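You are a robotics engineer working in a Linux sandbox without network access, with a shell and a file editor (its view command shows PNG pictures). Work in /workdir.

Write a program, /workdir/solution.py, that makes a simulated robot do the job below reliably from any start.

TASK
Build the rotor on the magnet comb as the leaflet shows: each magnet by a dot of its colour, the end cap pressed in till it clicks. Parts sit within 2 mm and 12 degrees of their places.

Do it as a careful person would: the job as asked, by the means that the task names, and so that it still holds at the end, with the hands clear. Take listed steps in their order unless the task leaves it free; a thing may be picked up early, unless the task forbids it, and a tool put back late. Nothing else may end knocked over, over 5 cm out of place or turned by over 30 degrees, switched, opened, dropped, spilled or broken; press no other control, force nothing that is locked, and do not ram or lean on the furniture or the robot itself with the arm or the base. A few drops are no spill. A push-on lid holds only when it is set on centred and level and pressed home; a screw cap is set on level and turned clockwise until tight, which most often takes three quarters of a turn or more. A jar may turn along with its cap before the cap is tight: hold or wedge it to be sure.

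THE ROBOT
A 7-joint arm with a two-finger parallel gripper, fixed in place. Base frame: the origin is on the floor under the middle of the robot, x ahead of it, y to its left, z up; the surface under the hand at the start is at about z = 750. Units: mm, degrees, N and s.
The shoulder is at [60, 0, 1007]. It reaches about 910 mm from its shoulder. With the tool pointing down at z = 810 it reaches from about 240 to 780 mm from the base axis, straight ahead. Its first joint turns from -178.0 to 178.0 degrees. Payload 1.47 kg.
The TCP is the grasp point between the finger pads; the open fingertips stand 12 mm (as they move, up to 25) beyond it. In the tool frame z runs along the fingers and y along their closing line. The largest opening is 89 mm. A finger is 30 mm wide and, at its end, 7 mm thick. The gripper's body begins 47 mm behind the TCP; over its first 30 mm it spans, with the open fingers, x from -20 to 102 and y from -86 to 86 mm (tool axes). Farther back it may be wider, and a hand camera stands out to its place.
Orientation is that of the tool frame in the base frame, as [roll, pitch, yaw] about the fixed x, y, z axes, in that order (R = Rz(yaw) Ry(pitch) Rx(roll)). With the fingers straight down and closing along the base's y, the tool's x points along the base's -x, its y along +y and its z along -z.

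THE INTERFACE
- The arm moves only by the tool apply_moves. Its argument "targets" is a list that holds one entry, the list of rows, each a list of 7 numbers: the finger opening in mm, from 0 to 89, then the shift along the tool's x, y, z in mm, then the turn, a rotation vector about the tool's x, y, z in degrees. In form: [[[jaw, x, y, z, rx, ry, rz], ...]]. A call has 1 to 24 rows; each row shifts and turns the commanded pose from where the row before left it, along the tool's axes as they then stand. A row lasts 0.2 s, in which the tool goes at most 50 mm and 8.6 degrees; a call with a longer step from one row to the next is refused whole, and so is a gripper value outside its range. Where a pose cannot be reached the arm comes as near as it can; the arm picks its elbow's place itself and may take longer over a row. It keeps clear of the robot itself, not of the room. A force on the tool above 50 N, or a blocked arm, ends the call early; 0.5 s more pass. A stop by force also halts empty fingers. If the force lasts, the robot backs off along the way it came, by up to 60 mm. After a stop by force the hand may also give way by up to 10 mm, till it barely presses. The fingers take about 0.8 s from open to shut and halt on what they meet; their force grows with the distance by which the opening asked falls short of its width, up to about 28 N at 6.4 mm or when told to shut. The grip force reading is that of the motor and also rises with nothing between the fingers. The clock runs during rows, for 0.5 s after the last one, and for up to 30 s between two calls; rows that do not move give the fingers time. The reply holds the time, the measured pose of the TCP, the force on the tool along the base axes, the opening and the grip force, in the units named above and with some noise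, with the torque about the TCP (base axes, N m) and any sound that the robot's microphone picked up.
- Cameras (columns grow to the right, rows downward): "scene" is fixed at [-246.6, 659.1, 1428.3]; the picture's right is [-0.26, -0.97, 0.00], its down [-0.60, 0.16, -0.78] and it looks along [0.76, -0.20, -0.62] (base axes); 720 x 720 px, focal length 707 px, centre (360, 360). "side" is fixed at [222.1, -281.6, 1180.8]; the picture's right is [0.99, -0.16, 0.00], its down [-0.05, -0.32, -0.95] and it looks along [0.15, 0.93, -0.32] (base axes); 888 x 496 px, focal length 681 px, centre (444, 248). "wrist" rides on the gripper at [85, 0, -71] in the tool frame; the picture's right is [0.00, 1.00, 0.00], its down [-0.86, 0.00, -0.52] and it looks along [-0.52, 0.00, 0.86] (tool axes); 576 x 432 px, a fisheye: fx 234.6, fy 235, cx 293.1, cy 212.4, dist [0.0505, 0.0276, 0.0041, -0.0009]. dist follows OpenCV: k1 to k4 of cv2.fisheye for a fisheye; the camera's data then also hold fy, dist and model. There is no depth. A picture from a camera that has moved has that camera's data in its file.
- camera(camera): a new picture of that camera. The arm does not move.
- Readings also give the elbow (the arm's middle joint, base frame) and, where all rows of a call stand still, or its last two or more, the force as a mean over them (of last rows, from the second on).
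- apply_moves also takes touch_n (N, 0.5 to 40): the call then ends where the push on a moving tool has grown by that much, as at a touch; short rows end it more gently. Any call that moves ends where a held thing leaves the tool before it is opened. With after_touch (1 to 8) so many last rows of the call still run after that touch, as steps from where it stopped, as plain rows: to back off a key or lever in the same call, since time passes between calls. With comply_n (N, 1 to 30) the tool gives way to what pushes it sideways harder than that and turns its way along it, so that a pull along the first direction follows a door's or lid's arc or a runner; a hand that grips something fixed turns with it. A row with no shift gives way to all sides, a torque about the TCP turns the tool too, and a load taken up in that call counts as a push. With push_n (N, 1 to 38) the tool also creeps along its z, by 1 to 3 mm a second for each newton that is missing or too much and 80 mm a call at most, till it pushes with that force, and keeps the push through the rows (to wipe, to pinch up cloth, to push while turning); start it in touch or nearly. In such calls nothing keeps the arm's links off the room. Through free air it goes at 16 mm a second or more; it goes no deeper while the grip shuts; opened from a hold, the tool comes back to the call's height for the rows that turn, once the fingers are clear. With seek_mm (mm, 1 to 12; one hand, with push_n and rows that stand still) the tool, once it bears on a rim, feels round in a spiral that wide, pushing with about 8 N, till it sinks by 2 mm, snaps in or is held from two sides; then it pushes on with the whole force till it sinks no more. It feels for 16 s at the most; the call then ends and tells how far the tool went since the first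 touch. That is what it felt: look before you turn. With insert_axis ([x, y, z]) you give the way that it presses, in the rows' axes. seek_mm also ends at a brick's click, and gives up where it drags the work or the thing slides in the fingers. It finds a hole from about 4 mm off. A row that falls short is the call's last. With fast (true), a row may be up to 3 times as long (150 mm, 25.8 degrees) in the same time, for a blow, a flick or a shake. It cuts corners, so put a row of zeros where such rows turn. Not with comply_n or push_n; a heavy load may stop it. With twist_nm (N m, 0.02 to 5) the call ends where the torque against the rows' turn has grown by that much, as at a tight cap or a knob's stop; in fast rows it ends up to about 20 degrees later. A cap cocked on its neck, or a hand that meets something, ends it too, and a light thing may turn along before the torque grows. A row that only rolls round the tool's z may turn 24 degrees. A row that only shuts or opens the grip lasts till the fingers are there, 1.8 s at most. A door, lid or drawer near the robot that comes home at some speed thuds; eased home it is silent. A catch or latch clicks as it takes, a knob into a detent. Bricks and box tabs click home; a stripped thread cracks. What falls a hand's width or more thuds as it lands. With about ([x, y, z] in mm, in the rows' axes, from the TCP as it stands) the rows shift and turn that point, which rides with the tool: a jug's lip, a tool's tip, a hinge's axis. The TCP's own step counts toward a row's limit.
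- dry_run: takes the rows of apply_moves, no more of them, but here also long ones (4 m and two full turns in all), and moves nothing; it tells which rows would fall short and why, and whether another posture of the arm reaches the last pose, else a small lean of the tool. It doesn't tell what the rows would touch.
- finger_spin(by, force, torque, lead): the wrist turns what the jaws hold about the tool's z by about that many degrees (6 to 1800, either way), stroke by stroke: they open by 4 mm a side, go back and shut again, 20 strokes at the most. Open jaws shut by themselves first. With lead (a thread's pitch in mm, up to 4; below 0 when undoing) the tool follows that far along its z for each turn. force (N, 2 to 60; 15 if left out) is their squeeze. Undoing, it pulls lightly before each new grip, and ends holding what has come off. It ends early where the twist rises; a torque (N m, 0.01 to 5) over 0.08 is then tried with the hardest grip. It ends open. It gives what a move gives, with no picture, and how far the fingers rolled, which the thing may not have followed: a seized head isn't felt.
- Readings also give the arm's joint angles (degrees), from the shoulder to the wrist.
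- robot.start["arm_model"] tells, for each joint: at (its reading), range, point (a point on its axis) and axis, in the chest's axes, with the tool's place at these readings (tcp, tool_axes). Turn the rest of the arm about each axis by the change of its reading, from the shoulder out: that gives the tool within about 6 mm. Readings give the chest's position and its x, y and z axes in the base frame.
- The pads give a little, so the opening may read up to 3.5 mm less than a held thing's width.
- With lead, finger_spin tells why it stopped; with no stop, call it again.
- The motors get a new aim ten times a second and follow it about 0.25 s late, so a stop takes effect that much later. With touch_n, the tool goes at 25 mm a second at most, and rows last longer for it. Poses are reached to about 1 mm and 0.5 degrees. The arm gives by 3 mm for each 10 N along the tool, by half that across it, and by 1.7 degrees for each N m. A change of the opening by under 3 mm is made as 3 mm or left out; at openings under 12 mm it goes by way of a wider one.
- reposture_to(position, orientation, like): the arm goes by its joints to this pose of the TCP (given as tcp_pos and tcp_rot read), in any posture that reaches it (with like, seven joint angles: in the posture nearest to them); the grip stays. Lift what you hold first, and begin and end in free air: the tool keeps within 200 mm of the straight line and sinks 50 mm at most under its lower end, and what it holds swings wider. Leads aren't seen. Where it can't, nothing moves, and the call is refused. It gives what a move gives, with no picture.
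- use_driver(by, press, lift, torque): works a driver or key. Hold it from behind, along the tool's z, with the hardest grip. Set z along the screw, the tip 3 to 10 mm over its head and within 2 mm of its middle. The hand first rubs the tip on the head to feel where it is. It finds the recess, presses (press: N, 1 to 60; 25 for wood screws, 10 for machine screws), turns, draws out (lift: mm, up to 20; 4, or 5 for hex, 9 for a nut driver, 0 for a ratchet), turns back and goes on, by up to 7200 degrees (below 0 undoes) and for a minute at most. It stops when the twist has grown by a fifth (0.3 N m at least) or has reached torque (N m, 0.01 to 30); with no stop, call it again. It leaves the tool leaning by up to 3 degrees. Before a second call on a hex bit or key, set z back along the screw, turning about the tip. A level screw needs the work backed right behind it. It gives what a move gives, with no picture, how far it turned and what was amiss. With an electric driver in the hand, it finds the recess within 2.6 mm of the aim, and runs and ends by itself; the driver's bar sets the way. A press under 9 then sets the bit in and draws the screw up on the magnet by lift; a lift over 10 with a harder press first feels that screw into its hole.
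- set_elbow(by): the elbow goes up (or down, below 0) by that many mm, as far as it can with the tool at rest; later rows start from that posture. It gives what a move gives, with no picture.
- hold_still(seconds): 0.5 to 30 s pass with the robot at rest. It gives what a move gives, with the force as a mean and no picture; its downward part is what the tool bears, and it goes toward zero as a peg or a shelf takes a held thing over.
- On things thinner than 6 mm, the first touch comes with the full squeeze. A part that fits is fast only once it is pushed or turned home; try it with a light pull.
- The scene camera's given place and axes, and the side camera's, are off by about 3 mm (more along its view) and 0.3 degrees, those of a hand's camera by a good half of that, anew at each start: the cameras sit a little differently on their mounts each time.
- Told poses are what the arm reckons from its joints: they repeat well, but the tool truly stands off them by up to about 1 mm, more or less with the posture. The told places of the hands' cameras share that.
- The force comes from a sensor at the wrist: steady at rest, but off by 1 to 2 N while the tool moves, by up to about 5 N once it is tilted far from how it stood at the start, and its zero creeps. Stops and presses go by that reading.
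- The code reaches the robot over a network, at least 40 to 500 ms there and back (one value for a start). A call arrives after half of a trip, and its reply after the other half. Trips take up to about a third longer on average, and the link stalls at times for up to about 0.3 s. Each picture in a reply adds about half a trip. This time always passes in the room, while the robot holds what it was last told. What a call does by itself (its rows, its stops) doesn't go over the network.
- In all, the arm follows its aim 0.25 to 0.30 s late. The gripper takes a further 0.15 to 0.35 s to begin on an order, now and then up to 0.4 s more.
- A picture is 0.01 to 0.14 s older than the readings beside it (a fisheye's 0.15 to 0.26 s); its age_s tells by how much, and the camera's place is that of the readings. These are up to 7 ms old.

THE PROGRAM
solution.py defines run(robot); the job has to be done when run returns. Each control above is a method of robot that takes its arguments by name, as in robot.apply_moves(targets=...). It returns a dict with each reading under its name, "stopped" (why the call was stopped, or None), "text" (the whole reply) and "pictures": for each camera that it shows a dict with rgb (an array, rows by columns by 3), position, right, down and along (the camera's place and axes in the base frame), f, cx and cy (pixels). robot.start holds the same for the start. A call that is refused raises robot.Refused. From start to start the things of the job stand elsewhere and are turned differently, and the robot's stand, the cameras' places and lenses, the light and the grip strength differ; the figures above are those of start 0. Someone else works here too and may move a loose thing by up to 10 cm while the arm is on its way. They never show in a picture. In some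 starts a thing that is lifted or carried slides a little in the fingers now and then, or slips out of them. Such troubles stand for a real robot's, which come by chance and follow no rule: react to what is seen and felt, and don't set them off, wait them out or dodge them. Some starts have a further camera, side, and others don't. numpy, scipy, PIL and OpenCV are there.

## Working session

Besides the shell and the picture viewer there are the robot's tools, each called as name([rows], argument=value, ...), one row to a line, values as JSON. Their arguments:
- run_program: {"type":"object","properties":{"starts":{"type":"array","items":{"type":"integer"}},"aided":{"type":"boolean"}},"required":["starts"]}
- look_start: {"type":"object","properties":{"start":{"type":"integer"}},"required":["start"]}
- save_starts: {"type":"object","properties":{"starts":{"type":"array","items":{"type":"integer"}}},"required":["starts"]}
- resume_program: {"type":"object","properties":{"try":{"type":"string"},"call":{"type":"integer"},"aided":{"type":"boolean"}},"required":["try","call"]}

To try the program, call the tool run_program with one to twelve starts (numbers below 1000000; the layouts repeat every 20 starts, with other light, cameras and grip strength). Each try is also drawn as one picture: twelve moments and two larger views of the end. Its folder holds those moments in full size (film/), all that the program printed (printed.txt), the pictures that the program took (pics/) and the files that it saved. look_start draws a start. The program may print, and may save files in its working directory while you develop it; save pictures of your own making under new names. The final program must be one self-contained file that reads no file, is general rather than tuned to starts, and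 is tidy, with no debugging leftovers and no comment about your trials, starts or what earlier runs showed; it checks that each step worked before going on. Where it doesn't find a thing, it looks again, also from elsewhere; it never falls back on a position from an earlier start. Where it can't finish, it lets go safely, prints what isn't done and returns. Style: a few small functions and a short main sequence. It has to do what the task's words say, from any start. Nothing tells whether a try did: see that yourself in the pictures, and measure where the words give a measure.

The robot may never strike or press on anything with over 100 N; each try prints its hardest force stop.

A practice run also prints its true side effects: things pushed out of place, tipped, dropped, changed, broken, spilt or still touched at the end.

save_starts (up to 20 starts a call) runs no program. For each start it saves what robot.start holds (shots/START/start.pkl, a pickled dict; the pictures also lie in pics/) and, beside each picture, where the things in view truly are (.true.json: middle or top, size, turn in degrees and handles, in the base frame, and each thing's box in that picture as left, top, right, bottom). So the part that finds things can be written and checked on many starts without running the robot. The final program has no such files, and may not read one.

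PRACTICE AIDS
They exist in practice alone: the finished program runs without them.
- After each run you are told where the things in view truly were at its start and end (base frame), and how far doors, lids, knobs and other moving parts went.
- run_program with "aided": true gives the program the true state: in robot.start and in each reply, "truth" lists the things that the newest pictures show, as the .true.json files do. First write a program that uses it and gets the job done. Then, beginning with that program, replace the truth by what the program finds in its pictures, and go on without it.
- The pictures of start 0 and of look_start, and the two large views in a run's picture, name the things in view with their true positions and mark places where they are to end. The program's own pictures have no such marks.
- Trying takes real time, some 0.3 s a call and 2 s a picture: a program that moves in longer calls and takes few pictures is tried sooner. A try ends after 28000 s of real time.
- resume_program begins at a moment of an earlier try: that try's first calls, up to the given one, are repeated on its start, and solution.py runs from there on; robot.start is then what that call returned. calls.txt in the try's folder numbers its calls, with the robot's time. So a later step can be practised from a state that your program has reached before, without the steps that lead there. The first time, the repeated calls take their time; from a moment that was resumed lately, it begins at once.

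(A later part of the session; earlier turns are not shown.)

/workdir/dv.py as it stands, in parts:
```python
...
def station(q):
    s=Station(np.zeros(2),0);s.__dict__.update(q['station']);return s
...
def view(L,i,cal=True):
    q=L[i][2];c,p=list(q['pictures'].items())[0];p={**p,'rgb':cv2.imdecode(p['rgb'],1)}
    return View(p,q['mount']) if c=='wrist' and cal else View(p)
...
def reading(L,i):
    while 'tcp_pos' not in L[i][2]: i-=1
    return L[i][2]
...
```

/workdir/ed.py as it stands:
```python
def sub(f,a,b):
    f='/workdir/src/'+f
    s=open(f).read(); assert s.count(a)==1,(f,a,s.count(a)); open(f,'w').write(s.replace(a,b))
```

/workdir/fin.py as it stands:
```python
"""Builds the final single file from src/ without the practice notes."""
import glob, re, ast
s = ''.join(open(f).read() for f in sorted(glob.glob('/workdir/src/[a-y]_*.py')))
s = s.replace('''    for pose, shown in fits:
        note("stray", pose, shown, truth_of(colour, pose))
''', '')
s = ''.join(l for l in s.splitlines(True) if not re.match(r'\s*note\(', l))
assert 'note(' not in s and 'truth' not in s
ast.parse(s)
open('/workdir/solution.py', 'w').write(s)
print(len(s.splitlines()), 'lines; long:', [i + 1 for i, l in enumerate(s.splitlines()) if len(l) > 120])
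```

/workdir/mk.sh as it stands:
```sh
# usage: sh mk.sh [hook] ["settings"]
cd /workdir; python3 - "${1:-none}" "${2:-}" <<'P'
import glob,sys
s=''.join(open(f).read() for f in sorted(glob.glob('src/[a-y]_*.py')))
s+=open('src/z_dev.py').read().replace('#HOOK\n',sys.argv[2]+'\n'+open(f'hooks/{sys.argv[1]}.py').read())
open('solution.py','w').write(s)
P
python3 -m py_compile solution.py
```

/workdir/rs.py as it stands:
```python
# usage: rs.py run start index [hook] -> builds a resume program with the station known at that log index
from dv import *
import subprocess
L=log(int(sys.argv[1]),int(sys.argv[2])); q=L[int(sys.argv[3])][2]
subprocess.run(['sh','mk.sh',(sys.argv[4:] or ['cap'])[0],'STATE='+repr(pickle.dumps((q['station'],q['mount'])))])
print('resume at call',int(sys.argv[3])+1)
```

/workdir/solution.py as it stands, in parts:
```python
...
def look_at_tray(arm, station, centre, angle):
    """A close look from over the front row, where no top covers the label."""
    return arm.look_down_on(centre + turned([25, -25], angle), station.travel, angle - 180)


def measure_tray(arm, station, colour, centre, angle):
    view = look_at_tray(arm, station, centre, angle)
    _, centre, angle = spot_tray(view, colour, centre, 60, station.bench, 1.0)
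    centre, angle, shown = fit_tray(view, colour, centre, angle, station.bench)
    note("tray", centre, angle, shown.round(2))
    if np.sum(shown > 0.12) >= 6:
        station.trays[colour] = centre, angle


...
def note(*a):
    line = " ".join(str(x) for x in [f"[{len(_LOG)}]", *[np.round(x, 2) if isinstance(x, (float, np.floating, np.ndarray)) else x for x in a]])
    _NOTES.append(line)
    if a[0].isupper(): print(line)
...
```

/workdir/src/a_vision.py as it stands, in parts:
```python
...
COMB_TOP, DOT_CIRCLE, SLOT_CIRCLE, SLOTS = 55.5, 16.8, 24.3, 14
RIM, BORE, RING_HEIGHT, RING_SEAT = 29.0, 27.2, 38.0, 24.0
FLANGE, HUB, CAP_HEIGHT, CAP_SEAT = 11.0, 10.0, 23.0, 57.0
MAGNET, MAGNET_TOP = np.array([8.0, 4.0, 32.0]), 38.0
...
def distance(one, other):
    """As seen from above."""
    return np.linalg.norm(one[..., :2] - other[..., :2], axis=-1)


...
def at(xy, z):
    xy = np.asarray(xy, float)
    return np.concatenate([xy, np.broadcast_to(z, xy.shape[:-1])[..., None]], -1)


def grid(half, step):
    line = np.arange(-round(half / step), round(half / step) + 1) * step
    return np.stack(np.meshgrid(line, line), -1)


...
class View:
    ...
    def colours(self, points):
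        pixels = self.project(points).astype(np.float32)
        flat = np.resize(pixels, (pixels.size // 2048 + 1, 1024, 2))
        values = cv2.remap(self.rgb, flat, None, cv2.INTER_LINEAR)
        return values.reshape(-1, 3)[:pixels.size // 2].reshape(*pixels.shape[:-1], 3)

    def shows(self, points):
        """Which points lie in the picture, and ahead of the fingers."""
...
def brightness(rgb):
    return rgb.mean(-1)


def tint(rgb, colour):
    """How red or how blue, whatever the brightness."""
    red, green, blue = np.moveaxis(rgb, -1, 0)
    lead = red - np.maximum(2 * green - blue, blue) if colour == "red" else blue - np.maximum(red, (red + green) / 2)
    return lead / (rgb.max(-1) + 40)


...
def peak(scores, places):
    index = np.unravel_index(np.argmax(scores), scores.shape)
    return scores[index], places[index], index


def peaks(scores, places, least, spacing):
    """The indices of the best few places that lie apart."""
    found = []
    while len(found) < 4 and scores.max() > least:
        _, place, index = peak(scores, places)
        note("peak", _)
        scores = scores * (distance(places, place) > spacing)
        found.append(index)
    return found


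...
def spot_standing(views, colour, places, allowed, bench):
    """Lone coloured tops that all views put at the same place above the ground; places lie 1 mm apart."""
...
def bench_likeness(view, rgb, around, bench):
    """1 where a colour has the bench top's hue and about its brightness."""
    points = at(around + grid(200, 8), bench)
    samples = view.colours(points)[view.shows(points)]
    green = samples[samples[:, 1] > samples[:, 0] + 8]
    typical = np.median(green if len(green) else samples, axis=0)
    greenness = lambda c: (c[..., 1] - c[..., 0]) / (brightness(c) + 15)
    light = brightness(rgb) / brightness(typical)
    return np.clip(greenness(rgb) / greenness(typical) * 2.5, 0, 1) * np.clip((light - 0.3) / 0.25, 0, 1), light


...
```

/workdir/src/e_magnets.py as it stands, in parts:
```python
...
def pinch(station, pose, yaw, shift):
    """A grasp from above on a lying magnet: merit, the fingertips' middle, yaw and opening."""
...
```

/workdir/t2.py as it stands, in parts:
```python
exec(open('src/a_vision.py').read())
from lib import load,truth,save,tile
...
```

```bash
cd /workdir && cat src/e_magnets.py src/f_run.py src/z_dev.py
```

```text
# ---------------------------------------------------------------- a dropped magnet

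def open_to_view(station, view, places):
    """Which places near the bench top are not hidden by the comb's top."""
    sight = places + (view.position[:2] - places) * 50 / (view.position[2] - station.bench - 8)
    return distance(sight, station.centre) > RIM


def doubt(station, colour, pose):
    """What speaks against a fit: a standing magnet neither floats nor sinks, and a label resembles a lying one."""
    if pose[4] == 90:
        foot, support = np.array([pose[2] - MAGNET[2] / 2, station.ground(pose, 5)]) - station.bench
        return float(not PLATE_TOP * station.on_plate(pose) - 7 < foot < min(support, PLATE_TOP) + 5)
    centre, angle = station.trays[colour]
    on_label = np.all(abs(turned(pose[:2] - centre, -angle) - LABEL) < [26, 8])
    return 0.11 * (on_label and abs(wrap(pose[3] - angle, 180)) < 25)


def strays_round(arm, station, colour, around, least):
    """Takes three looks, the first from plumb above a place; gives the poses of loose magnets, the nearest first."""
    arm.rise(station.travel)
    views = [arm.look_down_on(around + turned(shift, station.angle), station.travel + 20, station.angle - 90, 60.0)
             for shift in ((0, 0), (-60, 50), (60, 50))]
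    return strays_in(views, station, colour, around, least)


def fit_stray(views, station, colour, pose):
    """Fits a lying magnet to those views in which the comb does not hide it."""
    on_white = station.on_plate(pose)
    if on_white:
        pose = np.array([*pose[:2], station.bench + PLATE_TOP + 3, *pose[3:]])
    line = face_points(pose, lattice((-18, 0), (18, 0), 9))[:, :2]
    unhidden = [view for view in views if open_to_view(station, view, line).all()]
    return fit_lying(unhidden or views[:1], colour, pose, on_white)


def strays_in(views, station, colour, around, least):
    places = around + grid(150, 1.0)
    free_bench = np.all(abs(station.local(places) + [0, 80]) < [300, 155], -1)
    allowed = [free_bench & open_to_view(station, view, places) for view in views]
    spotted = spot_lying(views, colour, places, allowed, station.bench)
    fits = [fit_stray(views, station, colour, pose) for pose in spotted]
    ends = [end for pose, shown in fits if shown > least for end in face_points(pose, np.array([[-14, 0], [14, 0]]))]
    tops = spot_standing(views, colour, places, allowed[0] & (distance(places, station.centre) > RIM + 3), station.bench)
    fits += [fit_standing(views, colour, top) for top in tops if all(distance(top, end) > 6 for end in ends)]
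    for pose, shown in fits:
        note("stray", pose, shown, truth_of(colour, pose))
    poses = [pose for pose, shown in fits if shown - doubt(station, colour, pose) > least]
    return sorted(poses, key=lambda pose: distance(pose, around))


def find_stray(arm, station, colour):
    """Searches outward from the last pick till a look from right above confirms a magnet; gives its pose."""
    places = sorted(station.place(lattice((-160, -160), (160, 20), 160)), key=lambda p: distance(p, station.last_pick))
    for least, around in itertools.product((0.2, 0.14), [station.last_pick, *places]):
        seen = strays_round(arm, station, colour, around, least)
        for guess in seen:
            close = seen if distance(guess, around) < 20 else strays_round(arm, station, colour, guess[:2], least)
            if close and distance(close[0], guess) < 20:
                station.strays, station.last_pick = close[1:], close[0][:2]
                return close[0]
    raise Unfinished(f"a {colour} magnet is not found")


def pinch(station, pose, yaw, shift):
    """A grasp from above on a lying magnet: merit, the fingertips' middle, yaw and opening."""
    face = face_points(pose, lattice((-16, -4), (16, 4), 2)) + [0, 0, MAGNET[1] / 2]
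    along, across = (turned(face[:, :2] - pose[:2], -yaw) - [shift, 0]).T
    held, near = abs(along) < FINGER_HALF, abs(along) < FINGER_HALF + 2
    if held.mean() < 0.2:
        return None
    low, high = across[held].min(), across[held].max()
    middle = pose[:2] + turned([shift, (low + high) / 2], yaw)
    jaw = 2 * abs(across[near] - (low + high) / 2).max() + 5
    top = min(face[held & (abs(across - side) < 1.5), 2].max() for side in (low, high))
    path = lattice((-FINGER_HALF, (high - low) / 2), (FINGER_HALF, jaw / 2 + 7), 2)
    path = middle + turned(np.concatenate([path, -path]), yaw)
    depths = top - station.ground(path, np.array([-2.0, 0.3, 1.0, 2.5])[:, None, None]).max(-1)
    hand = hand_points(jaw)
    room = station.clearance(at(middle, top - 4 + FINGERTIP) + attitude(yaw).apply(hand[hand[:, 2] < 0]))
    skew = abs(wrap(yaw - pose[3], 180))
    merit = np.clip(depths, -1, 2.5) @ [4, 4, 2, 1] + min(room, 6) - min(skew, 110 - skew) / 10 + 3 * held.mean()
    return merit - 100 * (not within_reach(at(middle, top + FINGERTIP), yaw, 0.0)), at(middle, top), yaw, jaw


def choose_pinch(station, pose, tried):
    """The best grasp from above, and rather not one that has failed."""
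    def merit(grasp):
        alike = [distance(grasp[1], top) < 8 and abs(wrap(grasp[2] - yaw, 180)) < 25 for top, yaw in tried]
        return grasp[0] - 6 * sum(alike)

    grasps = [pinch(station, pose, station.angle + turn, shift) for turn in range(0, 360, 5) for shift in np.arange(-24, 25, 1.5)]
    note("merit", max(merit(grasp) for grasp in grasps if grasp))
    return max(filter(None, grasps), key=merit)[1:]


def lift_out(arm, station, pose, tried):
    """Lays a magnet where there is room to stand it up."""
    place, along = roomiest(station, "magnet", [place for place in free_places(station) if distance(place, pose) > 30])
    top, yaw, jaw = choose_pinch(station, pose, tried)
    note("Pinch", wrap(yaw - pose[3]), top[:2] - pose[:2], jaw, station.local(place), wrap(along - station.angle))
    arm.go(at(top[:2], station.travel), arm.nearest_yaw(top, yaw), 0.0, jaw)
    grip_on_ground(arm, top + [0, 0, FINGERTIP - 4])
    arm.lift(station.travel)
    if not arm.holds_something():
        tried.append((top, yaw))
        if station.strays:
            station.last_pick = station.strays[len(tried) % len(station.strays)][:2]
        return
    turn = arm.nearest_yaw(place, along - (pose[3] - yaw) * (arm.reading["opening"] > 10), 180)
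    set_down(arm, station, place + turned(top[:2] - pose[:2], turn - yaw), turn)


def recover_magnet(arm, station, colour):
    """Finds a magnet that is neither in its tray nor in the comb and gets it upright; gives its top and bearing."""
    station.emptied.add(colour)
    note_loose_parts(arm, station)
    tried = []
    for _ in range(16):
        pose = find_stray(arm, station, colour)
        if pose[4] == 90:
            return pose[:3] + [0, 0, MAGNET[2] / 2], pose[3] + 90
        room, yaw = max((room_to_tip(station, "magnet", pose[:2], yaw), yaw) for yaw in (pose[3], pose[3] + 180))
        note("room", room)
        on_bench = station.ground(face_points(pose, lattice((-16, 0), (16, 0), 8)), 5).max() == station.bench
        if on_bench and pose[2] < station.bench + 8 and room > 8:
            tip_over(arm, station, "magnet", pose[:2], yaw)
        else:
            lift_out(arm, station, pose, tried)
    raise Unfinished(f"a dropped {colour} magnet cannot be stood up")


# ---------------------------------------------------------------- the magnets

def take_magnet(arm, station, top, angle):
    """Picks up a standing magnet by its faces; gives its foot from the TCP, or None if it is not held so.

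    Where something stands in the fingers' way, their sides take it by its edges and set it on the free bench."""
    station.last_pick = top[:2]
    for turn, shift in ((0, 0), (90, 11), (90, -11)):
        grip = top + at(shift * heading(angle + turn), FINGERTIP - GRIP_DEPTH)
        arm.rise(station.travel)
        arm.go(at(grip[:2], station.travel), arm.nearest_yaw(top, angle + turn, 180), 0.0, 18.0)
        if arm.descend(grip):
            arm.grip()
            break
        note("Blocked", turn, shift, arm.position[2] - grip[2])
    foot = arm.rotation.inv().apply(top - [0, 0, MAGNET[2]] - arm.measured()[0]) * [1, 0, 1]
    arm.lift(station.travel)
    if arm.holds(MAGNET[1]):
        return foot
    if arm.holds_something():
        set_down(arm, station)
    return None


def insert_magnet(arm, station, foot, slot):
    """Lowers the held magnet inside the ring and into its slot; tells whether it was let go there."""
    yaw = arm.nearest_yaw(station.centre, slot + 90, 180)
    base = at(station.centre + SLOT_CIRCLE * heading(slot), station.bench) - attitude(yaw).apply(foot)
    inside_ring = base[:2] - heading(slot)
    arm.go(at(inside_ring, station.travel), yaw)
    if arm.holds(MAGNET[1]):
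        arm.feel(at(inside_ring, base[2] + COMB_TOP + 3), 4, step=3)
    inserted = arm.holds(MAGNET[1]) and lower_in(arm, base, COMB_TOP - 12, MAGNET[1], 4)
    if inserted:
        arm.set_jaw(14.0)
    elif arm.holds(MAGNET[1]):
        set_down(arm, station)
    arm.rise(station.travel)
    return inserted


def magnets_in_tray(arm, station, colour):
    """The tops and bearings of the magnets that stand in their sockets, upright or leaning."""
    centre, angle = station.trays[colour]
    view, sockets, height = look_at_tray(arm, station, centre, angle), station.sockets(colour), station.bench + MAGNET_TOP
    leaning = sockets[:, None] + np.linspace(-4, 4, 5)[:, None] * heading(angle + 90)
    shown = magnet_tops(view, colour, leaning, angle, height).max(1)
    note("in tray", shown)
    return [(at(socket, height), angle) for socket in sockets[shown > 0.15]]


def mount_magnets(arm, station, colour):
    slots = station.slot_bearings(colour)
    for _ in range(20):
        empty = slots[~slots_filled(look_at_comb(arm, station), station.centre, slots, colour, station.bench)]
        if len(empty) == 0:
            station.mounted.add(colour)
            return
        magnets = magnets_in_tray(arm, station, colour) or [recover_magnet(arm, station, colour)]
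        for (top, angle), slot in zip(magnets, empty):
            foot = take_magnet(arm, station, top, angle)
            if foot is None or not insert_magnet(arm, station, foot, slot):
                break
    raise Unfinished(f"not all {colour} magnets are in")


# ---------------------------------------------------------------- the job

def learn_station(arm):
    station = find_comb(arm)
    feel_comb_top(arm, station)
    calibrate(arm, station)
    find_trays(arm, station)
    return station


def withdraw(arm, station):
    """Sets down what is still held and takes the hand clear."""
    with contextlib.suppress(Unfinished, arm.robot.Refused):
        if station and arm.holds_something():
            arm.rise(station.travel, step=10)
            set_down(arm, station)
    with contextlib.suppress(arm.robot.Refused):
        arm.set_jaw(min(arm.reading["opening"] + 10, 89.0))
        arm.move(at(arm.position[:2], max(arm.position[2], BENCH + 200)), step=15)


def run(robot):
    arm, station = Arm(robot), None
    try:
        station = learn_station(arm)
        mount_ring(arm, station)
        mount_magnets(arm, station, "red")
        mount_magnets(arm, station, "blue")
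        mount_cap(arm, station)
        print("The rotor is built.")
    except (Unfinished, robot.Refused) as trouble:
        missing = [words for name, words in STEPS.items() if not station or name not in station.mounted]
        print(f"Stopped, as {trouble}. Not done: {', '.join(missing)}.")
    withdraw(arm, station)


# ---- practice only
import pickle, traceback, time
_LOG = []
_STATE = {}
np.set_printoptions(suppress=True)
_NOTES = []
def note(*a):
    line = " ".join(str(x) for x in [f"[{len(_LOG)}]", *[np.round(x, 2) if isinstance(x, (float, np.floating, np.ndarray)) else x for x in a]])
    _NOTES.append(line)
    if a[0].isupper(): print(line)
def truth_of(colour, pose):
    T = [t for n, k, q in _LOG[-6:] for t in q.get("truth", []) if colour in t["name"]]
    if not T: return ""
    t = min(T, key=lambda t: np.linalg.norm(np.array(t["centre"]) - pose[:3]))
    return f"TRUE {t['centre']} {t['yaw']} {t['tilt']}"
class _Rec:
    def __init__(s, robot):
        s.r = robot; s.start = robot.start; s.Refused = robot.Refused
    def __getattr__(s, n):
        def f(**k):
            r = getattr(s.r, n)(**k)
            q = dict(r); q["pictures"] = {c: {**p, "rgb": cv2.imencode(".png", p["rgb"])[1]} for c, p in r.get("pictures", {}).items()}
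            q["by"] = [x.name for x in traceback.extract_stack()[:-1] if x.filename == __file__][1:] if "__file__" in globals() else []
            if "arm" in _STATE: q["mount"] = _STATE["arm"].mount
            if "station" in _STATE: q["station"] = __import__("copy").deepcopy(_STATE["station"].__dict__)
            _LOG.append((n, k, q))
            if "heard" in r: note("HEARD", r["heard"])
            if r["stopped"] and "as much as was asked" not in r["stopped"]:
                st = _STATE.get("station"); p = np.array(r["tcp_pos"]); _STATE["arm"].lost_at = p
                note("STOP", r["stopped"][:60], q["by"][2:5], len(k.get("targets", [[]])[0]), st and st.local(p[:2]).round(), p[2].round())
            return r
        return f
def _keep(cls, name):
    init = cls.__init__
    def f(s, *a, **k):
        init(s, *a, **k); _STATE[name] = s
    cls.__init__ = f
_keep(Arm, "arm"); _keep(Station, "station")
#HOOK
_run = run
def run(robot):
    t = time.time()
    try:
        _run(_Rec(robot))
    except Exception:
        print(traceback.format_exc())
    pickle.dump(_LOG, open("log.pkl", "wb"))
    open("notes.txt", "w").write("\n".join(_NOTES) + "\n")
    print("real", round(time.time() - t))
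```

```bash
cd /workdir && ls runs | tail -5; ls runs/018* ; python3 rs.py 18 14 66; cat hooks/cap.py
```

```text
027_start4
027_start5
028_start11
028_start17
028_start9
runs/018_start14:
calls.txt
film
film.png
log.pkl
notes.txt
pics
printed.txt
solution.py

runs/018_start17:
calls.txt
film
film.png
log.pkl
notes.txt
pics
printed.txt
solution.py

runs/018_start18:
calls.txt
film
film.png
log.pkl
notes.txt
pics
printed.txt
solution.py

runs/018_start3:
calls.txt
film
film.png
log.pkl
notes.txt
pics
printed.txt
solution.py

runs/018_start9:
calls.txt
film
film.png
log.pkl
notes.txt
pics
printed.txt
solution.py
resume at call 67
import json
def _resume(robot, state):
    arm = Arm(robot); s = Station(np.zeros(2), 0); s.__dict__.update(pickle.loads(state)[0]); arm.mount = pickle.loads(state)[1]
    return arm, s
def learn_station(arm):
    s = Station(np.zeros(2), 0); d, arm.mount = pickle.loads(STATE); s.__dict__.update(d); return s
def mount_ring(arm, station): pass
def mount_magnets(arm, station, colour): pass
```

resume_program(try="018_start14", call=67, aided=true)

```text
start 14: the program ran to its end; ended at 328 s after 102 calls; force stops 0; side effects: none; picture: runs/029_start14/film.png
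truly, at the start (base frame, mm): steel rotor ring middle [462.0, 531.0, 769.0], turned -42.0 degrees; red magnet blank middle [336.0, 481.0, 772.0], turned -45.0 degrees; red magnet blank middle [356.0, 461.0, 772.0], turned -45.0 degrees; red magnet blank middle [376.0, 441.0, 772.0], turned -45.0 degrees; red magnet blank middle [396.0, 422.0, 772.0], turned -45.0 degrees; red magnet blank middle [377.0, 502.0, 772.0], turned -45.0 degrees; red magnet blank middle [397.0, 482.0, 772.0], turned -45.0 degrees; red magnet blank middle [417.0, 463.0, 772.0], turned -45.0 degrees; blue magnet blank middle [577.0, 241.0, 772.0], turned -45.0 degrees; blue magnet blank middle [597.0, 221.0, 772.0], turned -45.0 degrees; blue magnet blank middle [617.0, 201.0, 772.0], turned -45.0 degrees; blue magnet blank middle [636.0, 181.0, 772.0], turned -45.0 degrees; blue magnet blank middle [618.0, 262.0, 772.0], turned -45.0 degrees; blue magnet blank middle [638.0, 242.0, 772.0], turned -45.0 degrees; blue magnet blank middle [658.0, 222.0, 772.0], turned -45.0 degrees; spoked end cap middle [723.0, 267.0, 761.0], turned 48.0 degrees
truly, at the end (base frame, mm): steel rotor ring middle [565.0, 410.0, 793.0], turned -46.0 degrees; red magnet blank middle [336.0, 481.0, 772.0], turned -45.0 degrees; red magnet blank middle [356.0, 461.0, 772.0], turned -45.0 degrees; red magnet blank middle [376.0, 441.0, 772.0], turned -45.0 degrees; red magnet blank middle [396.0, 422.0, 772.0], turned -45.0 degrees; red magnet blank middle [377.0, 502.0, 772.0], turned -45.0 degrees; red magnet blank middle [397.0, 482.0, 772.0], turned -45.0 degrees; red magnet blank middle [417.0, 463.0, 772.0], turned -45.0 degrees; blue magnet blank middle [577.0, 241.0, 772.0], turned -45.0 degrees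; blue magnet blank middle [597.0, 221.0, 772.0], turned -45.0 degrees; blue magnet blank middle [617.0, 201.0, 772.0], turned -45.0 degrees; blue magnet blank middle [636.0, 181.0, 772.0], turned -45.0 degrees; blue magnet blank middle [618.0, 262.0, 772.0], turned -45.0 degrees; blue magnet blank middle [638.0, 242.0, 772.0], turned -45.0 degrees; blue magnet blank middle [658.0, 222.0, 772.0], turned -45.0 degrees; spoked end cap middle [565.0, 410.0, 818.0], turned -45.0 degrees
[13] ASIDE 0.0
[13] TURN [74.89 12.34] -inf
[20] ASIDE 57.6
[40] ASIDE 0.0
[40] TURN [  39.91 -180.41] 12.21
[89] HUB 0.2 True
[93] HEARD snap
The rotor is built.
real 159
```

```bash
cd /workdir && cp -r src old/src5 && python3 fin.py && awk 'length>120{print NR": "$0}' solution.py; python3 - <<'P'
import ast,re
s=open('/workdir/solution.py').read()
t=ast.parse(s)
names=set()
for n in ast.walk(t):
    if isinstance(n,(ast.FunctionDef,ast.ClassDef)): names.add(n.name)
for n in t.body:
    if isinstance(n,ast.Assign):
        for x in ast.walk(n.targets[0]):
            if isinstance(x,ast.Name): names.add(x.id)
for n in sorted(names):
    c=len(re.findall(r'\b'+n+r'\b',s))
    if c<2: print('unused',n)
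# unused locals / args
for f in ast.walk(t):
    if isinstance(f,ast.FunctionDef):
        st={x.id for x in ast.walk(f) if isinstance(x,ast.Name) and isinstance(x.ctx,ast.Store)}|{a.arg for a in f.args.args}
        ld={x.id for x in ast.walk(f) if isinstance(x,ast.Name) and isinstance(x.ctx,ast.Load)}
        u=st-ld-{'_','self'}
        if u: print(f.name,u)
print(sorted(((f.end_lineno-f.lineno+1,f.name) for f in ast.walk(t) if isinstance(f,ast.FunctionDef)),reverse=True)[:10])
P
python3 -m pyflakes solution.py 2>&1 | head
```

```text
1225 lines; long: [292, 511, 1044, 1090, 1171]
292:         image = cv2.GaussianBlur((tint(view.colours(points), colour) * view.shows(points)).astype(np.float32), (0, 0), 1.2)
511:             self.reading = self.robot.reposture_to(position=self.reading["tcp_pos"], orientation=self.reading["tcp_rot"],
1044:     tops = spot_standing(views, colour, places, allowed[0] & (distance(places, station.centre) > RIM + 3), station.bench)
1090:     grasps = [pinch(station, pose, station.angle + turn, shift) for turn in range(0, 360, 5) for shift in np.arange(-24, 25, 1.5)]
1171:     view, sockets, height = look_at_tray(arm, station, centre, angle), station.sockets(colour), station.bench + MAGNET_TOP
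unused BORE
unused run
[(25, 'take_part'), (25, 'calibrate'), (19, 'take_magnet'), (19, 'pinch'), (18, 'spot_lying'), (17, 'move'), (16, 'recover_magnet'), (16, 'obstacles'), (16, 'fit_lying'), (15, 'spot_comb')]
python3.13: No module named pyflakes
```

```bash
cd /workdir && python3 - <<'P'
import sys; sys.path.insert(0,'/workdir')
from ed import sub
sub('a_vision.py','RIM, BORE, RING_HEIGHT, RING_SEAT = 29.0, 27.2, 38.0, 24.0','RIM, RING_HEIGHT, RING_SEAT = 29.0, 38.0, 24.0')
sub('a_vision.py','''        image = cv2.GaussianBlur((tint(view.colours(points), colour) * view.shows(points)).astype(np.float32), (0, 0), 1.2)
''','''        image = tint(view.colours(points), colour) * view.shows(points)
        image = cv2.GaussianBlur(image.astype(np.float32), (0, 0), 1.2)
''')
sub('a_vision.py','''        _, place, index = peak(scores, places)
        note("peak", _)
''','''        _, place, index = peak(scores, places)
''')
sub('a_vision.py','''    points = at(around + grid(200, 8), bench)
    samples = view.colours(points)[view.shows(points)]
    green = samples[samples[:, 1] > samples[:, 0] + 8]
    typical = np.median(green if len(green) else samples, axis=0)
    greenness = lambda c: (c[..., 1] - c[..., 0]) / (brightness(c) + 15)
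''','''    def greenness(colours):
        return (colours[..., 1] - colours[..., 0]) / (brightness(colours) + 15)

    points = at(around + grid(200, 8), bench)
    samples = view.colours(points)[view.shows(points)]
    green = samples[samples[:, 1] > samples[:, 0] + 8]
    typical = np.median(green if len(green) else samples, axis=0)
''')
sub('b_arm.py','''            self.reading = self.robot.reposture_to(position=self.reading["tcp_pos"], orientation=self.reading["tcp_rot"],
                                                   like=[float(angle) for angle in like])
''','''            self.reading = self.robot.reposture_to(
                position=self.reading["tcp_pos"], orientation=self.reading["tcp_rot"], like=list(map(float, like)))
''')
sub('e_magnets.py','''    tops = spot_standing(views, colour, places, allowed[0] & (distance(places, station.centre) > RIM + 3), station.bench)
''','''    beside_comb = distance(places, station.centre) > RIM + 3
    tops = spot_standing(views, colour, places, allowed[0] & beside_comb, station.bench)
''')
sub('e_magnets.py','''    grasps = [pinch(station, pose, station.angle + turn, shift) for turn in range(0, 360, 5) for shift in np.arange(-24, 25, 1.5)]
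''','''    grasps = [pinch(station, pose, station.angle + turn, shift)
              for turn in range(0, 360, 5) for shift in np.arange(-24, 25, 1.5)]
''')
sub('e_magnets.py','''    view, sockets, height = look_at_tray(arm, station, centre, angle), station.sockets(colour), station.bench + MAGNET_TOP
''','''    view = look_at_tray(arm, station, centre, angle)
    sockets, height = station.sockets(colour), station.bench + MAGNET_TOP
''')
P
python3 fin.py; grep -n "BORE" solution.py src/*.py hooks/*.py
```

```text
1231 lines; long: []
```

run_program(starts=[203,224,245,266,287,308,329,350,371,392], aided=false)

```text
start 203: the program ran to its end; ended at 580 s after 338 calls; force stops 0; side effects: none; picture: runs/030_start203/film.png
truly, at the start (base frame, mm): steel rotor ring middle [493.0, 342.0, 769.0], turned 25.0 degrees; red magnet blank middle [124.0, 481.0, 772.0], turned -45.0 degrees; red magnet blank middle [144.0, 461.0, 772.0], turned -45.0 degrees; red magnet blank middle [164.0, 441.0, 772.0], turned -45.0 degrees; red magnet blank middle [184.0, 422.0, 772.0], turned -45.0 degrees; red magnet blank middle [165.0, 502.0, 772.0], turned -45.0 degrees; red magnet blank middle [185.0, 482.0, 772.0], turned -45.0 degrees; red magnet blank middle [205.0, 463.0, 772.0], turned -45.0 degrees; blue magnet blank middle [365.0, 241.0, 772.0], turned -45.0 degrees; blue magnet blank middle [385.0, 221.0, 772.0], turned -45.0 degrees; blue magnet blank middle [404.0, 201.0, 772.0], turned -45.0 degrees; blue magnet blank middle [424.0, 181.0, 772.0], turned -45.0 degrees; blue magnet blank middle [406.0, 262.0, 772.0], turned -45.0 degrees; blue magnet blank middle [426.0, 242.0, 772.0], turned -45.0 degrees; blue magnet blank middle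 [445.0, 222.0, 772.0], turned -45.0 degrees; spoked end cap middle [280.0, 305.0, 761.0], turned -162.0 degrees
truly, at the end (base frame, mm): steel rotor ring middle [353.0, 410.0, 793.0], turned -171.0 degrees; red magnet blank middle [376.0, 418.0, 790.0], turned -72.0 degrees; red magnet blank middle [361.0, 433.0, 790.0], turned -19.0 degrees; red magnet blank middle [341.0, 431.0, 790.0], turned 31.0 degrees; red magnet blank middle [329.0, 413.0, 790.0], turned 82.0 degrees; red magnet blank middle [336.0, 393.0, 790.0], turned -45.0 degrees; red magnet blank middle [374.0, 398.0, 790.0], turned -123.0 degrees; red magnet blank middle [356.0, 386.0, 790.0], turned 6.0 degrees; blue magnet blank middle [371.0, 427.0, 790.0], turned -44.0 degrees; blue magnet blank middle [351.0, 434.0, 790.0], turned 8.0 degrees; blue magnet blank middle [333.0, 423.0, 790.0], turned 56.0 degrees; blue magnet blank middle [330.0, 402.0, 790.0], turned -72.0 degrees; blue magnet blank middle [346.0, 387.0, 790.0], turned -16.0 degrees; blue magnet blank middle [366.0, 390.0, 790.0], turned -148.0 degrees; blue magnet blank middle [377.0, 407.0, 790.0], turned 84.0 degrees; spoked end cap middle [353.0, 410.0, 818.0], turned -105.0 degrees
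The rotor is built.

start 224: the program ran to its end; ended at 485 s after 270 calls; force stops 0; side effects: none; picture: runs/030_start224/film.png
truly, at the start (base frame, mm): steel rotor ring middle [479.0, 353.0, 769.0], turned -4.0 degrees; red magnet blank middle [124.0, 481.0, 772.0], turned -45.0 degrees; red magnet blank middle [144.0, 461.0, 772.0], turned -45.0 degrees; red magnet blank middle [164.0, 441.0, 772.0], turned -45.0 degrees; red magnet blank middle [184.0, 422.0, 772.0], turned -45.0 degrees; red magnet blank middle [165.0, 502.0, 772.0], turned -45.0 degrees; red magnet blank middle [185.0, 482.0, 772.0], turned -45.0 degrees; red magnet blank middle [205.0, 463.0, 772.0], turned -45.0 degrees; blue magnet blank middle [365.0, 241.0, 772.0], turned -45.0 degrees; blue magnet blank middle [385.0, 221.0, 772.0], turned -45.0 degrees; blue magnet blank middle [404.0, 201.0, 772.0], turned -45.0 degrees; blue magnet blank middle [424.0, 181.0, 772.0], turned -45.0 degrees; blue magnet blank middle [406.0, 262.0, 772.0], turned -45.0 degrees; blue magnet blank middle [426.0, 242.0, 772.0], turned -45.0 degrees; blue magnet blank middle [445.0, 222.0, 772.0], turned -45.0 degrees; spoked end cap middle [266.0, 279.0, 761.0], turned 85.0 degrees
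truly, at the end (base frame, mm): steel rotor ring middle [353.0, 410.0, 793.0], turned 150.0 degrees; red magnet blank middle [376.0, 418.0, 790.0], turned -72.0 degrees; red magnet blank middle [362.0, 433.0, 790.0], turned -19.0 degrees; red magnet blank middle [341.0, 431.0, 790.0], turned 31.0 degrees; red magnet blank middle [330.0, 413.0, 790.0], turned -93.0 degrees; red magnet blank middle [336.0, 394.0, 790.0], turned -46.0 degrees; red magnet blank middle [356.0, 386.0, 790.0], turned 5.0 degrees; red magnet blank middle [373.0, 397.0, 790.0], turned 59.0 degrees; blue magnet blank middle [370.0, 427.0, 790.0], turned -45.0 degrees; blue magnet blank middle [351.0, 434.0, 790.0], turned 7.0 degrees; blue magnet blank middle [333.0, 423.0, 790.0], turned 59.0 degrees; blue magnet blank middle [331.0, 403.0, 790.0], turned -71.0 degrees; blue magnet blank middle [346.0, 387.0, 790.0], turned -19.0 degrees; blue magnet blank middle [366.0, 390.0, 790.0], turned -145.0 degrees; blue magnet blank middle [378.0, 408.0, 790.0], turned -96.0 degrees; spoked end cap middle [353.0, 410.0, 818.0], turned 75.0 degrees
The rotor is built.

start 245: the program ran to its end; ended at 503 s after 279 calls; force stops 0; side effects: none; picture: runs/030_start245/film.png
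truly, at the start (base frame, mm): steel rotor ring middle [315.0, 332.0, 769.0], turned -6.0 degrees; red magnet blank middle [195.0, 481.0, 772.0], turned -45.0 degrees; red magnet blank middle [215.0, 461.0, 772.0], turned -45.0 degrees; red magnet blank middle [235.0, 441.0, 772.0], turned -45.0 degrees; red magnet blank middle [254.0, 422.0, 772.0], turned -45.0 degrees; red magnet blank middle [236.0, 502.0, 772.0], turned -45.0 degrees; red magnet blank middle [256.0, 482.0, 772.0], turned -45.0 degrees; red magnet blank middle [276.0, 463.0, 772.0], turned -45.0 degrees; blue magnet blank middle [435.0, 241.0, 772.0], turned -45.0 degrees; blue magnet blank middle [455.0, 221.0, 772.0], turned -45.0 degrees; blue magnet blank middle [475.0, 201.0, 772.0], turned -45.0 degrees; blue magnet blank middle [495.0, 181.0, 772.0], turned -45.0 degrees; blue magnet blank middle [476.0, 262.0, 772.0], turned -45.0 degrees; blue magnet blank middle [496.0, 242.0, 772.0], turned -45.0 degrees; blue magnet blank middle [516.0, 222.0, 772.0], turned -45.0 degrees; spoked end cap middle [550.0, 330.0, 761.0], turned 21.0 degrees
truly, at the end (base frame, mm): steel rotor ring middle [424.0, 410.0, 793.0], turned -12.0 degrees; red magnet blank middle [447.0, 419.0, 790.0], turned -72.0 degrees; red magnet blank middle [432.0, 433.0, 790.0], turned -19.0 degrees; red magnet blank middle [411.0, 431.0, 790.0], turned 31.0 degrees; red magnet blank middle [400.0, 413.0, 790.0], turned -93.0 degrees; red magnet blank middle [407.0, 393.0, 790.0], turned -44.0 degrees; red magnet blank middle [427.0, 386.0, 790.0], turned 4.0 degrees; red magnet blank middle [445.0, 398.0, 790.0], turned 57.0 degrees; blue magnet blank middle [441.0, 427.0, 790.0], turned -45.0 degrees; blue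 magnet blank middle [421.0, 434.0, 790.0], turned 6.0 degrees; blue magnet blank middle [404.0, 423.0, 790.0], turned 58.0 degrees; blue magnet blank middle [402.0, 403.0, 790.0], turned -71.0 degrees; blue magnet blank middle [416.0, 387.0, 790.0], turned -19.0 degrees; blue magnet blank middle [437.0, 390.0, 790.0], turned -147.0 degrees; blue magnet blank middle [448.0, 408.0, 790.0], turned -97.0 degrees; spoked end cap middle [424.0, 410.0, 818.0], turned 76.0 degrees
The rotor is built.

start 266: the program ran to its end; ended at 499 s after 262 calls; force stops 0; side effects: none; picture: runs/030_start266/film.png
truly, at the start (base frame, mm): steel rotor ring middle [343.0, 211.0, 769.0], turned 121.0 degrees; red magnet blank middle [195.0, 410.0, 772.0], turned -45.0 degrees; red magnet blank middle [215.0, 390.0, 772.0], turned -45.0 degrees; red magnet blank middle [235.0, 371.0, 772.0], turned -45.0 degrees; red magnet blank middle [254.0, 351.0, 772.0], turned -45.0 degrees; red magnet blank middle [236.0, 431.0, 772.0], turned -45.0 degrees; red magnet blank middle [256.0, 412.0, 772.0], turned -45.0 degrees; red magnet blank middle [276.0, 392.0, 772.0], turned -45.0 degrees; blue magnet blank middle [436.0, 170.0, 772.0], turned -45.0 degrees; blue magnet blank middle [455.0, 150.0, 772.0], turned -45.0 degrees; blue magnet blank middle [475.0, 130.0, 772.0], turned -45.0 degrees; blue magnet blank middle [495.0, 111.0, 772.0], turned -45.0 degrees; blue magnet blank middle [477.0, 191.0, 772.0], turned -45.0 degrees; blue magnet blank middle [496.0, 171.0, 772.0], turned -45.0 degrees; blue magnet blank middle [516.0, 152.0, 772.0], turned -45.0 degrees; spoked end cap middle [611.0, 205.0, 761.0], turned 9.0 degrees
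truly, at the end (base frame, mm): steel rotor ring middle [424.0, 340.0, 793.0], turned 155.0 degrees; blue magnet blank middle [422.0, 363.0, 790.0], turned 10.0 degrees; blue magnet blank middle [404.0, 352.0, 790.0], turned 58.0 degrees; blue magnet blank middle [401.0, 331.0, 790.0], turned -69.0 degrees; blue magnet blank middle [448.0, 337.0, 790.0], turned -96.0 degrees; spoked end cap middle [424.0, 340.0, 818.0], turned 71.0 degrees; leaflet middle [538.0, 540.0, 883.0], turned -26.0 degrees
The rotor is built.

start 287: the program ran to its end; ended at 516 s after 276 calls; force stops 0; side effects: none; picture: runs/030_start287/film.png
truly, at the start (base frame, mm): steel rotor ring middle [370.0, 504.0, 769.0], turned 128.0 degrees; red magnet blank middle [231.0, 445.0, 772.0], turned -45.0 degrees; red magnet blank middle [250.0, 426.0, 772.0], turned -45.0 degrees; red magnet blank middle [270.0, 406.0, 772.0], turned -45.0 degrees; red magnet blank middle [290.0, 386.0, 772.0], turned -45.0 degrees; red magnet blank middle [272.0, 467.0, 772.0], turned -45.0 degrees; red magnet blank middle [291.0, 447.0, 772.0], turned -45.0 degrees; red magnet blank middle [311.0, 427.0, 772.0], turned -45.0 degrees; blue magnet blank middle [471.0, 205.0, 772.0], turned -45.0 degrees; blue magnet blank middle [491.0, 185.0, 772.0], turned -45.0 degrees; blue magnet blank middle [511.0, 165.0, 772.0], turned -45.0 degrees; blue magnet blank middle [530.0, 146.0, 772.0], turned -45.0 degrees; blue magnet blank middle [512.0, 226.0, 772.0], turned -45.0 degrees; blue magnet blank middle [532.0, 206.0, 772.0], turned -45.0 degrees; blue magnet blank middle [552.0, 187.0, 772.0], turned -45.0 degrees; spoked end cap middle [323.0, 277.0, 761.0], turned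 77.0 degrees
truly, at the end (base frame, mm): steel rotor ring middle [460.0, 374.0, 793.0], turned 84.0 degrees; red magnet blank middle [467.0, 398.0, 790.0], turned -19.0 degrees; red magnet blank middle [447.0, 395.0, 790.0], turned 32.0 degrees; red magnet blank middle [436.0, 377.0, 790.0], turned -96.0 degrees; red magnet blank middle [463.0, 351.0, 790.0], turned 6.0 degrees; red magnet blank middle [480.0, 362.0, 790.0], turned 58.0 degrees; blue magnet blank middle [477.0, 392.0, 790.0], turned -45.0 degrees; blue magnet blank middle [457.0, 399.0, 790.0], turned 6.0 degrees; blue magnet blank middle [440.0, 388.0, 790.0], turned 58.0 degrees; blue magnet blank middle [437.0, 367.0, 790.0], turned -71.0 degrees; blue magnet blank middle [452.0, 352.0, 790.0], turned -19.0 degrees; blue magnet blank middle [472.0, 354.0, 790.0], turned -146.0 degrees; blue magnet blank middle [484.0, 372.0, 790.0], turned -101.0 degrees; spoked end cap middle [460.0, 374.0, 818.0], turned 75.0 degrees; leaflet middle [568.0, 575.0, 883.0], turned -37.0 degrees
The rotor is built.

start 308: the program ran to its end; ended at 458 s after 268 calls; force stops 0; side effects: none; picture: runs/030_start308/film.png
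truly, at the start (base frame, mm): steel rotor ring middle [483.0, 198.0, 769.0], turned 21.0 degrees; red magnet blank middle [336.0, 410.0, 772.0], turned -45.0 degrees; red magnet blank middle [356.0, 390.0, 772.0], turned -45.0 degrees; red magnet blank middle [376.0, 371.0, 772.0], turned -45.0 degrees; red magnet blank middle [396.0, 351.0, 772.0], turned -45.0 degrees; red magnet blank middle [377.0, 431.0, 772.0], turned -45.0 degrees; red magnet blank middle [397.0, 412.0, 772.0], turned -45.0 degrees; red magnet blank middle [417.0, 392.0, 772.0], turned -45.0 degrees; blue magnet blank middle [577.0, 170.0, 772.0], turned -45.0 degrees; blue magnet blank middle [597.0, 150.0, 772.0], turned -45.0 degrees; blue magnet blank middle [617.0, 130.0, 772.0], turned -45.0 degrees; blue magnet blank middle [636.0, 111.0, 772.0], turned -45.0 degrees; blue magnet blank middle [618.0, 191.0, 772.0], turned -45.0 degrees; blue magnet blank middle [638.0, 171.0, 772.0], turned -45.0 degrees; blue magnet blank middle [658.0, 152.0, 772.0], turned -45.0 degrees; spoked end cap middle [751.0, 182.0, 761.0], turned 110.0 degrees
truly, at the end (base frame, mm): steel rotor ring middle [565.0, 340.0, 793.0], turned 46.0 degrees; red magnet blank middle [588.0, 348.0, 790.0], turned -71.0 degrees; red magnet blank middle [574.0, 362.0, 790.0], turned -22.0 degrees; red magnet blank middle [552.0, 360.0, 790.0], turned 32.0 degrees; red magnet blank middle [542.0, 342.0, 790.0], turned -96.0 degrees; red magnet blank middle [549.0, 323.0, 790.0], turned -45.0 degrees; red magnet blank middle [568.0, 316.0, 790.0], turned 10.0 degrees; red magnet blank middle [586.0, 327.0, 790.0], turned 56.0 degrees; blue magnet blank middle [583.0, 357.0, 790.0], turned -46.0 degrees; blue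 magnet blank middle [563.0, 364.0, 790.0], turned 6.0 degrees; blue magnet blank middle [545.0, 353.0, 790.0], turned 55.0 degrees; blue magnet blank middle [543.0, 332.0, 790.0], turned -68.0 degrees; blue magnet blank middle [558.0, 317.0, 790.0], turned -22.0 degrees; blue magnet blank middle [578.0, 320.0, 790.0], turned -148.0 degrees; blue magnet blank middle [589.0, 337.0, 790.0], turned -94.0 degrees; spoked end cap middle [565.0, 340.0, 818.0], turned 135.0 degrees
The rotor is built.

start 329: the program ran to its end; ended at 459 s after 274 calls; force stops 0; side effects: none; picture: runs/030_start329/film.png
truly, at the start (base frame, mm): steel rotor ring middle [403.0, 243.0, 769.0], turned -71.0 degrees; red magnet blank middle [266.0, 410.0, 772.0], turned -45.0 degrees; red magnet blank middle [286.0, 390.0, 772.0], turned -45.0 degrees; red magnet blank middle [305.0, 371.0, 772.0], turned -45.0 degrees; red magnet blank middle [325.0, 351.0, 772.0], turned -45.0 degrees; red magnet blank middle [307.0, 431.0, 772.0], turned -45.0 degrees; red magnet blank middle [327.0, 412.0, 772.0], turned -45.0 degrees; red magnet blank middle [346.0, 392.0, 772.0], turned -45.0 degrees; blue magnet blank middle [506.0, 170.0, 772.0], turned -45.0 degrees; blue magnet blank middle [526.0, 150.0, 772.0], turned -45.0 degrees; blue magnet blank middle [546.0, 130.0, 772.0], turned -45.0 degrees; blue magnet blank middle [566.0, 111.0, 772.0], turned -45.0 degrees; blue magnet blank middle [547.0, 191.0, 772.0], turned -45.0 degrees; blue magnet blank middle [567.0, 171.0, 772.0], turned -45.0 degrees; blue magnet blank middle [587.0, 152.0, 772.0], turned -45.0 degrees; spoked end cap middle [624.0, 244.0, 761.0], turned 117.0 degrees
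truly, at the end (base frame, mm): steel rotor ring middle [495.0, 339.0, 793.0], turned -67.0 degrees; red magnet blank middle [517.0, 347.0, 790.0], turned -70.0 degrees; red magnet blank middle [503.0, 362.0, 790.0], turned -19.0 degrees; red magnet blank middle [482.0, 360.0, 790.0], turned 32.0 degrees; red magnet blank middle [471.0, 342.0, 790.0], turned -97.0 degrees; red magnet blank middle [478.0, 322.0, 790.0], turned -43.0 degrees; red magnet blank middle [497.0, 316.0, 790.0], turned 7.0 degrees; red magnet blank middle [515.0, 326.0, 790.0], turned 57.0 degrees; blue magnet blank middle [512.0, 356.0, 790.0], turned -43.0 degrees; blue magnet blank middle [492.0, 364.0, 790.0], turned 6.0 degrees; blue magnet blank middle [475.0, 352.0, 790.0], turned 59.0 degrees; blue magnet blank middle [472.0, 331.0, 790.0], turned -70.0 degrees; blue magnet blank middle [487.0, 317.0, 790.0], turned -19.0 degrees; blue magnet blank middle [508.0, 319.0, 790.0], turned -146.0 degrees; blue magnet blank middle [519.0, 337.0, 790.0], turned -96.0 degrees; spoked end cap middle [495.0, 339.0, 818.0], turned 136.0 degrees
The rotor is built.

start 350: the program ran to its end; ended at 508 s after 313 calls; force stops 0; side effects: none; picture: runs/030_start350/film.png
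truly, at the start (base frame, mm): steel rotor ring middle [379.0, 505.0, 769.0], turned -140.0 degrees; red magnet blank middle [266.0, 410.0, 772.0], turned -45.0 degrees; red magnet blank middle [286.0, 390.0, 772.0], turned -45.0 degrees; red magnet blank middle [305.0, 371.0, 772.0], turned -45.0 degrees; red magnet blank middle [325.0, 351.0, 772.0], turned -45.0 degrees; red magnet blank middle [307.0, 431.0, 772.0], turned -45.0 degrees; red magnet blank middle [327.0, 412.0, 772.0], turned -45.0 degrees; red magnet blank middle [346.0, 392.0, 772.0], turned -45.0 degrees; blue magnet blank middle [506.0, 170.0, 772.0], turned -45.0 degrees; blue magnet blank middle [526.0, 150.0, 772.0], turned -45.0 degrees; blue magnet blank middle [546.0, 130.0, 772.0], turned -45.0 degrees; blue magnet blank middle [566.0, 111.0, 772.0], turned -45.0 degrees; blue magnet blank middle [547.0, 191.0, 772.0], turned -45.0 degrees; blue magnet blank middle [567.0, 171.0, 772.0], turned -45.0 degrees; blue magnet blank middle [587.0, 152.0, 772.0], turned -45.0 degrees; spoked end cap middle [412.0, 260.0, 761.0], turned 99.0 degrees
truly, at the end (base frame, mm): steel rotor ring middle [495.0, 339.0, 793.0], turned 69.0 degrees; red magnet blank middle [518.0, 348.0, 790.0], turned -70.0 degrees; red magnet blank middle [503.0, 363.0, 790.0], turned -18.0 degrees; red magnet blank middle [482.0, 360.0, 790.0], turned 30.0 degrees; red magnet blank middle [471.0, 343.0, 790.0], turned -98.0 degrees; red magnet blank middle [478.0, 323.0, 790.0], turned -43.0 degrees; red magnet blank middle [498.0, 316.0, 790.0], turned 8.0 degrees; red magnet blank middle [516.0, 327.0, 790.0], turned 59.0 degrees; blue magnet blank middle [512.0, 357.0, 790.0], turned -44.0 degrees; blue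 magnet blank middle [492.0, 363.0, 790.0], turned 7.0 degrees; blue magnet blank middle [475.0, 353.0, 790.0], turned 58.0 degrees; blue magnet blank middle [472.0, 332.0, 790.0], turned -71.0 degrees; blue magnet blank middle [487.0, 317.0, 790.0], turned -19.0 degrees; blue magnet blank middle [508.0, 320.0, 790.0], turned -148.0 degrees; blue magnet blank middle [519.0, 337.0, 790.0], turned -97.0 degrees; spoked end cap middle [495.0, 339.0, 818.0], turned 137.0 degrees
The rotor is built.

start 371: the program ran to its end; ended at 479 s after 266 calls; force stops 0; side effects: none; picture: runs/030_start371/film.png
truly, at the start (base frame, mm): steel rotor ring middle [558.0, 484.0, 769.0], turned -161.0 degrees; red magnet blank middle [372.0, 446.0, 772.0], turned -45.0 degrees; red magnet blank middle [392.0, 426.0, 772.0], turned -45.0 degrees; red magnet blank middle [411.0, 406.0, 772.0], turned -45.0 degrees; red magnet blank middle [431.0, 386.0, 772.0], turned -45.0 degrees; red magnet blank middle [413.0, 467.0, 772.0], turned -45.0 degrees; red magnet blank middle [433.0, 447.0, 772.0], turned -45.0 degrees; red magnet blank middle [452.0, 427.0, 772.0], turned -45.0 degrees; blue magnet blank middle [612.0, 205.0, 772.0], turned -45.0 degrees; blue magnet blank middle [632.0, 186.0, 772.0], turned -45.0 degrees; blue magnet blank middle [652.0, 166.0, 772.0], turned -45.0 degrees; blue magnet blank middle [672.0, 146.0, 772.0], turned -45.0 degrees; blue magnet blank middle [653.0, 227.0, 772.0], turned -45.0 degrees; blue magnet blank middle [673.0, 207.0, 772.0], turned -45.0 degrees; blue magnet blank middle [693.0, 187.0, 772.0], turned -45.0 degrees; spoked end cap middle [712.0, 303.0, 761.0], turned -180.0 degrees
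truly, at the end (base frame, mm): steel rotor ring middle [601.0, 375.0, 793.0], turned 154.0 degrees; red magnet blank middle [623.0, 383.0, 790.0], turned -73.0 degrees; red magnet blank middle [609.0, 398.0, 790.0], turned -19.0 degrees; red magnet blank middle [588.0, 395.0, 790.0], turned 31.0 degrees; red magnet blank middle [577.0, 378.0, 790.0], turned -99.0 degrees; red magnet blank middle [584.0, 358.0, 790.0], turned -46.0 degrees; red magnet blank middle [603.0, 352.0, 790.0], turned 6.0 degrees; red magnet blank middle [622.0, 362.0, 790.0], turned 58.0 degrees; blue magnet blank middle [618.0, 392.0, 790.0], turned -44.0 degrees; blue magnet blank middle [598.0, 399.0, 790.0], turned 6.0 degrees; blue magnet blank middle [581.0, 388.0, 790.0], turned 58.0 degrees; blue magnet blank middle [578.0, 367.0, 790.0], turned -71.0 degrees; blue magnet blank middle [593.0, 352.0, 790.0], turned -21.0 degrees; blue magnet blank middle [614.0, 354.0, 790.0], turned -150.0 degrees; blue magnet blank middle [625.0, 373.0, 790.0], turned -97.0 degrees; spoked end cap middle [601.0, 375.0, 818.0], turned -165.0 degrees
The rotor is built.

start 392: the program ran to its end; ended at 485 s after 267 calls; force stops 0; side effects: none; picture: runs/030_start392/film.png
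truly, at the start (base frame, mm): steel rotor ring middle [398.0, 333.0, 769.0], turned 16.0 degrees; red magnet blank middle [301.0, 516.0, 772.0], turned -45.0 degrees; red magnet blank middle [321.0, 497.0, 772.0], turned -45.0 degrees; red magnet blank middle [341.0, 477.0, 772.0], turned -45.0 degrees; red magnet blank middle [360.0, 457.0, 772.0], turned -45.0 degrees; red magnet blank middle [342.0, 538.0, 772.0], turned -45.0 degrees; red magnet blank middle [362.0, 518.0, 772.0], turned -45.0 degrees; red magnet blank middle [382.0, 498.0, 772.0], turned -45.0 degrees; blue magnet blank middle [542.0, 276.0, 772.0], turned -45.0 degrees; blue magnet blank middle [561.0, 256.0, 772.0], turned -45.0 degrees; blue magnet blank middle [581.0, 236.0, 772.0], turned -45.0 degrees; blue magnet blank middle [601.0, 217.0, 772.0], turned -45.0 degrees; blue magnet blank middle [583.0, 297.0, 772.0], turned -45.0 degrees; blue magnet blank middle [602.0, 277.0, 772.0], turned -45.0 degrees; blue magnet blank middle [622.0, 258.0, 772.0], turned -45.0 degrees; spoked end cap middle [645.0, 351.0, 761.0], turned 86.0 degrees
truly, at the end (base frame, mm): steel rotor ring middle [530.0, 445.0, 793.0], turned 21.0 degrees; red magnet blank middle [553.0, 453.0, 790.0], turned -68.0 degrees; red magnet blank middle [538.0, 468.0, 790.0], turned -20.0 degrees; red magnet blank middle [517.0, 466.0, 790.0], turned 33.0 degrees; red magnet blank middle [506.0, 448.0, 790.0], turned -96.0 degrees; red magnet blank middle [513.0, 428.0, 790.0], turned -46.0 degrees; red magnet blank middle [532.0, 422.0, 790.0], turned 6.0 degrees; red magnet blank middle [550.0, 433.0, 790.0], turned 59.0 degrees; blue magnet blank middle [547.0, 463.0, 790.0], turned -47.0 degrees; blue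 magnet blank middle [528.0, 469.0, 790.0], turned 6.0 degrees; blue magnet blank middle [510.0, 459.0, 790.0], turned 57.0 degrees; blue magnet blank middle [508.0, 438.0, 790.0], turned -71.0 degrees; blue magnet blank middle [522.0, 423.0, 790.0], turned -16.0 degrees; blue magnet blank middle [543.0, 426.0, 790.0], turned -148.0 degrees; blue magnet blank middle [554.0, 443.0, 790.0], turned -97.0 degrees; spoked end cap middle [530.0, 445.0, 818.0], turned 135.0 degrees
The rotor is built.
```

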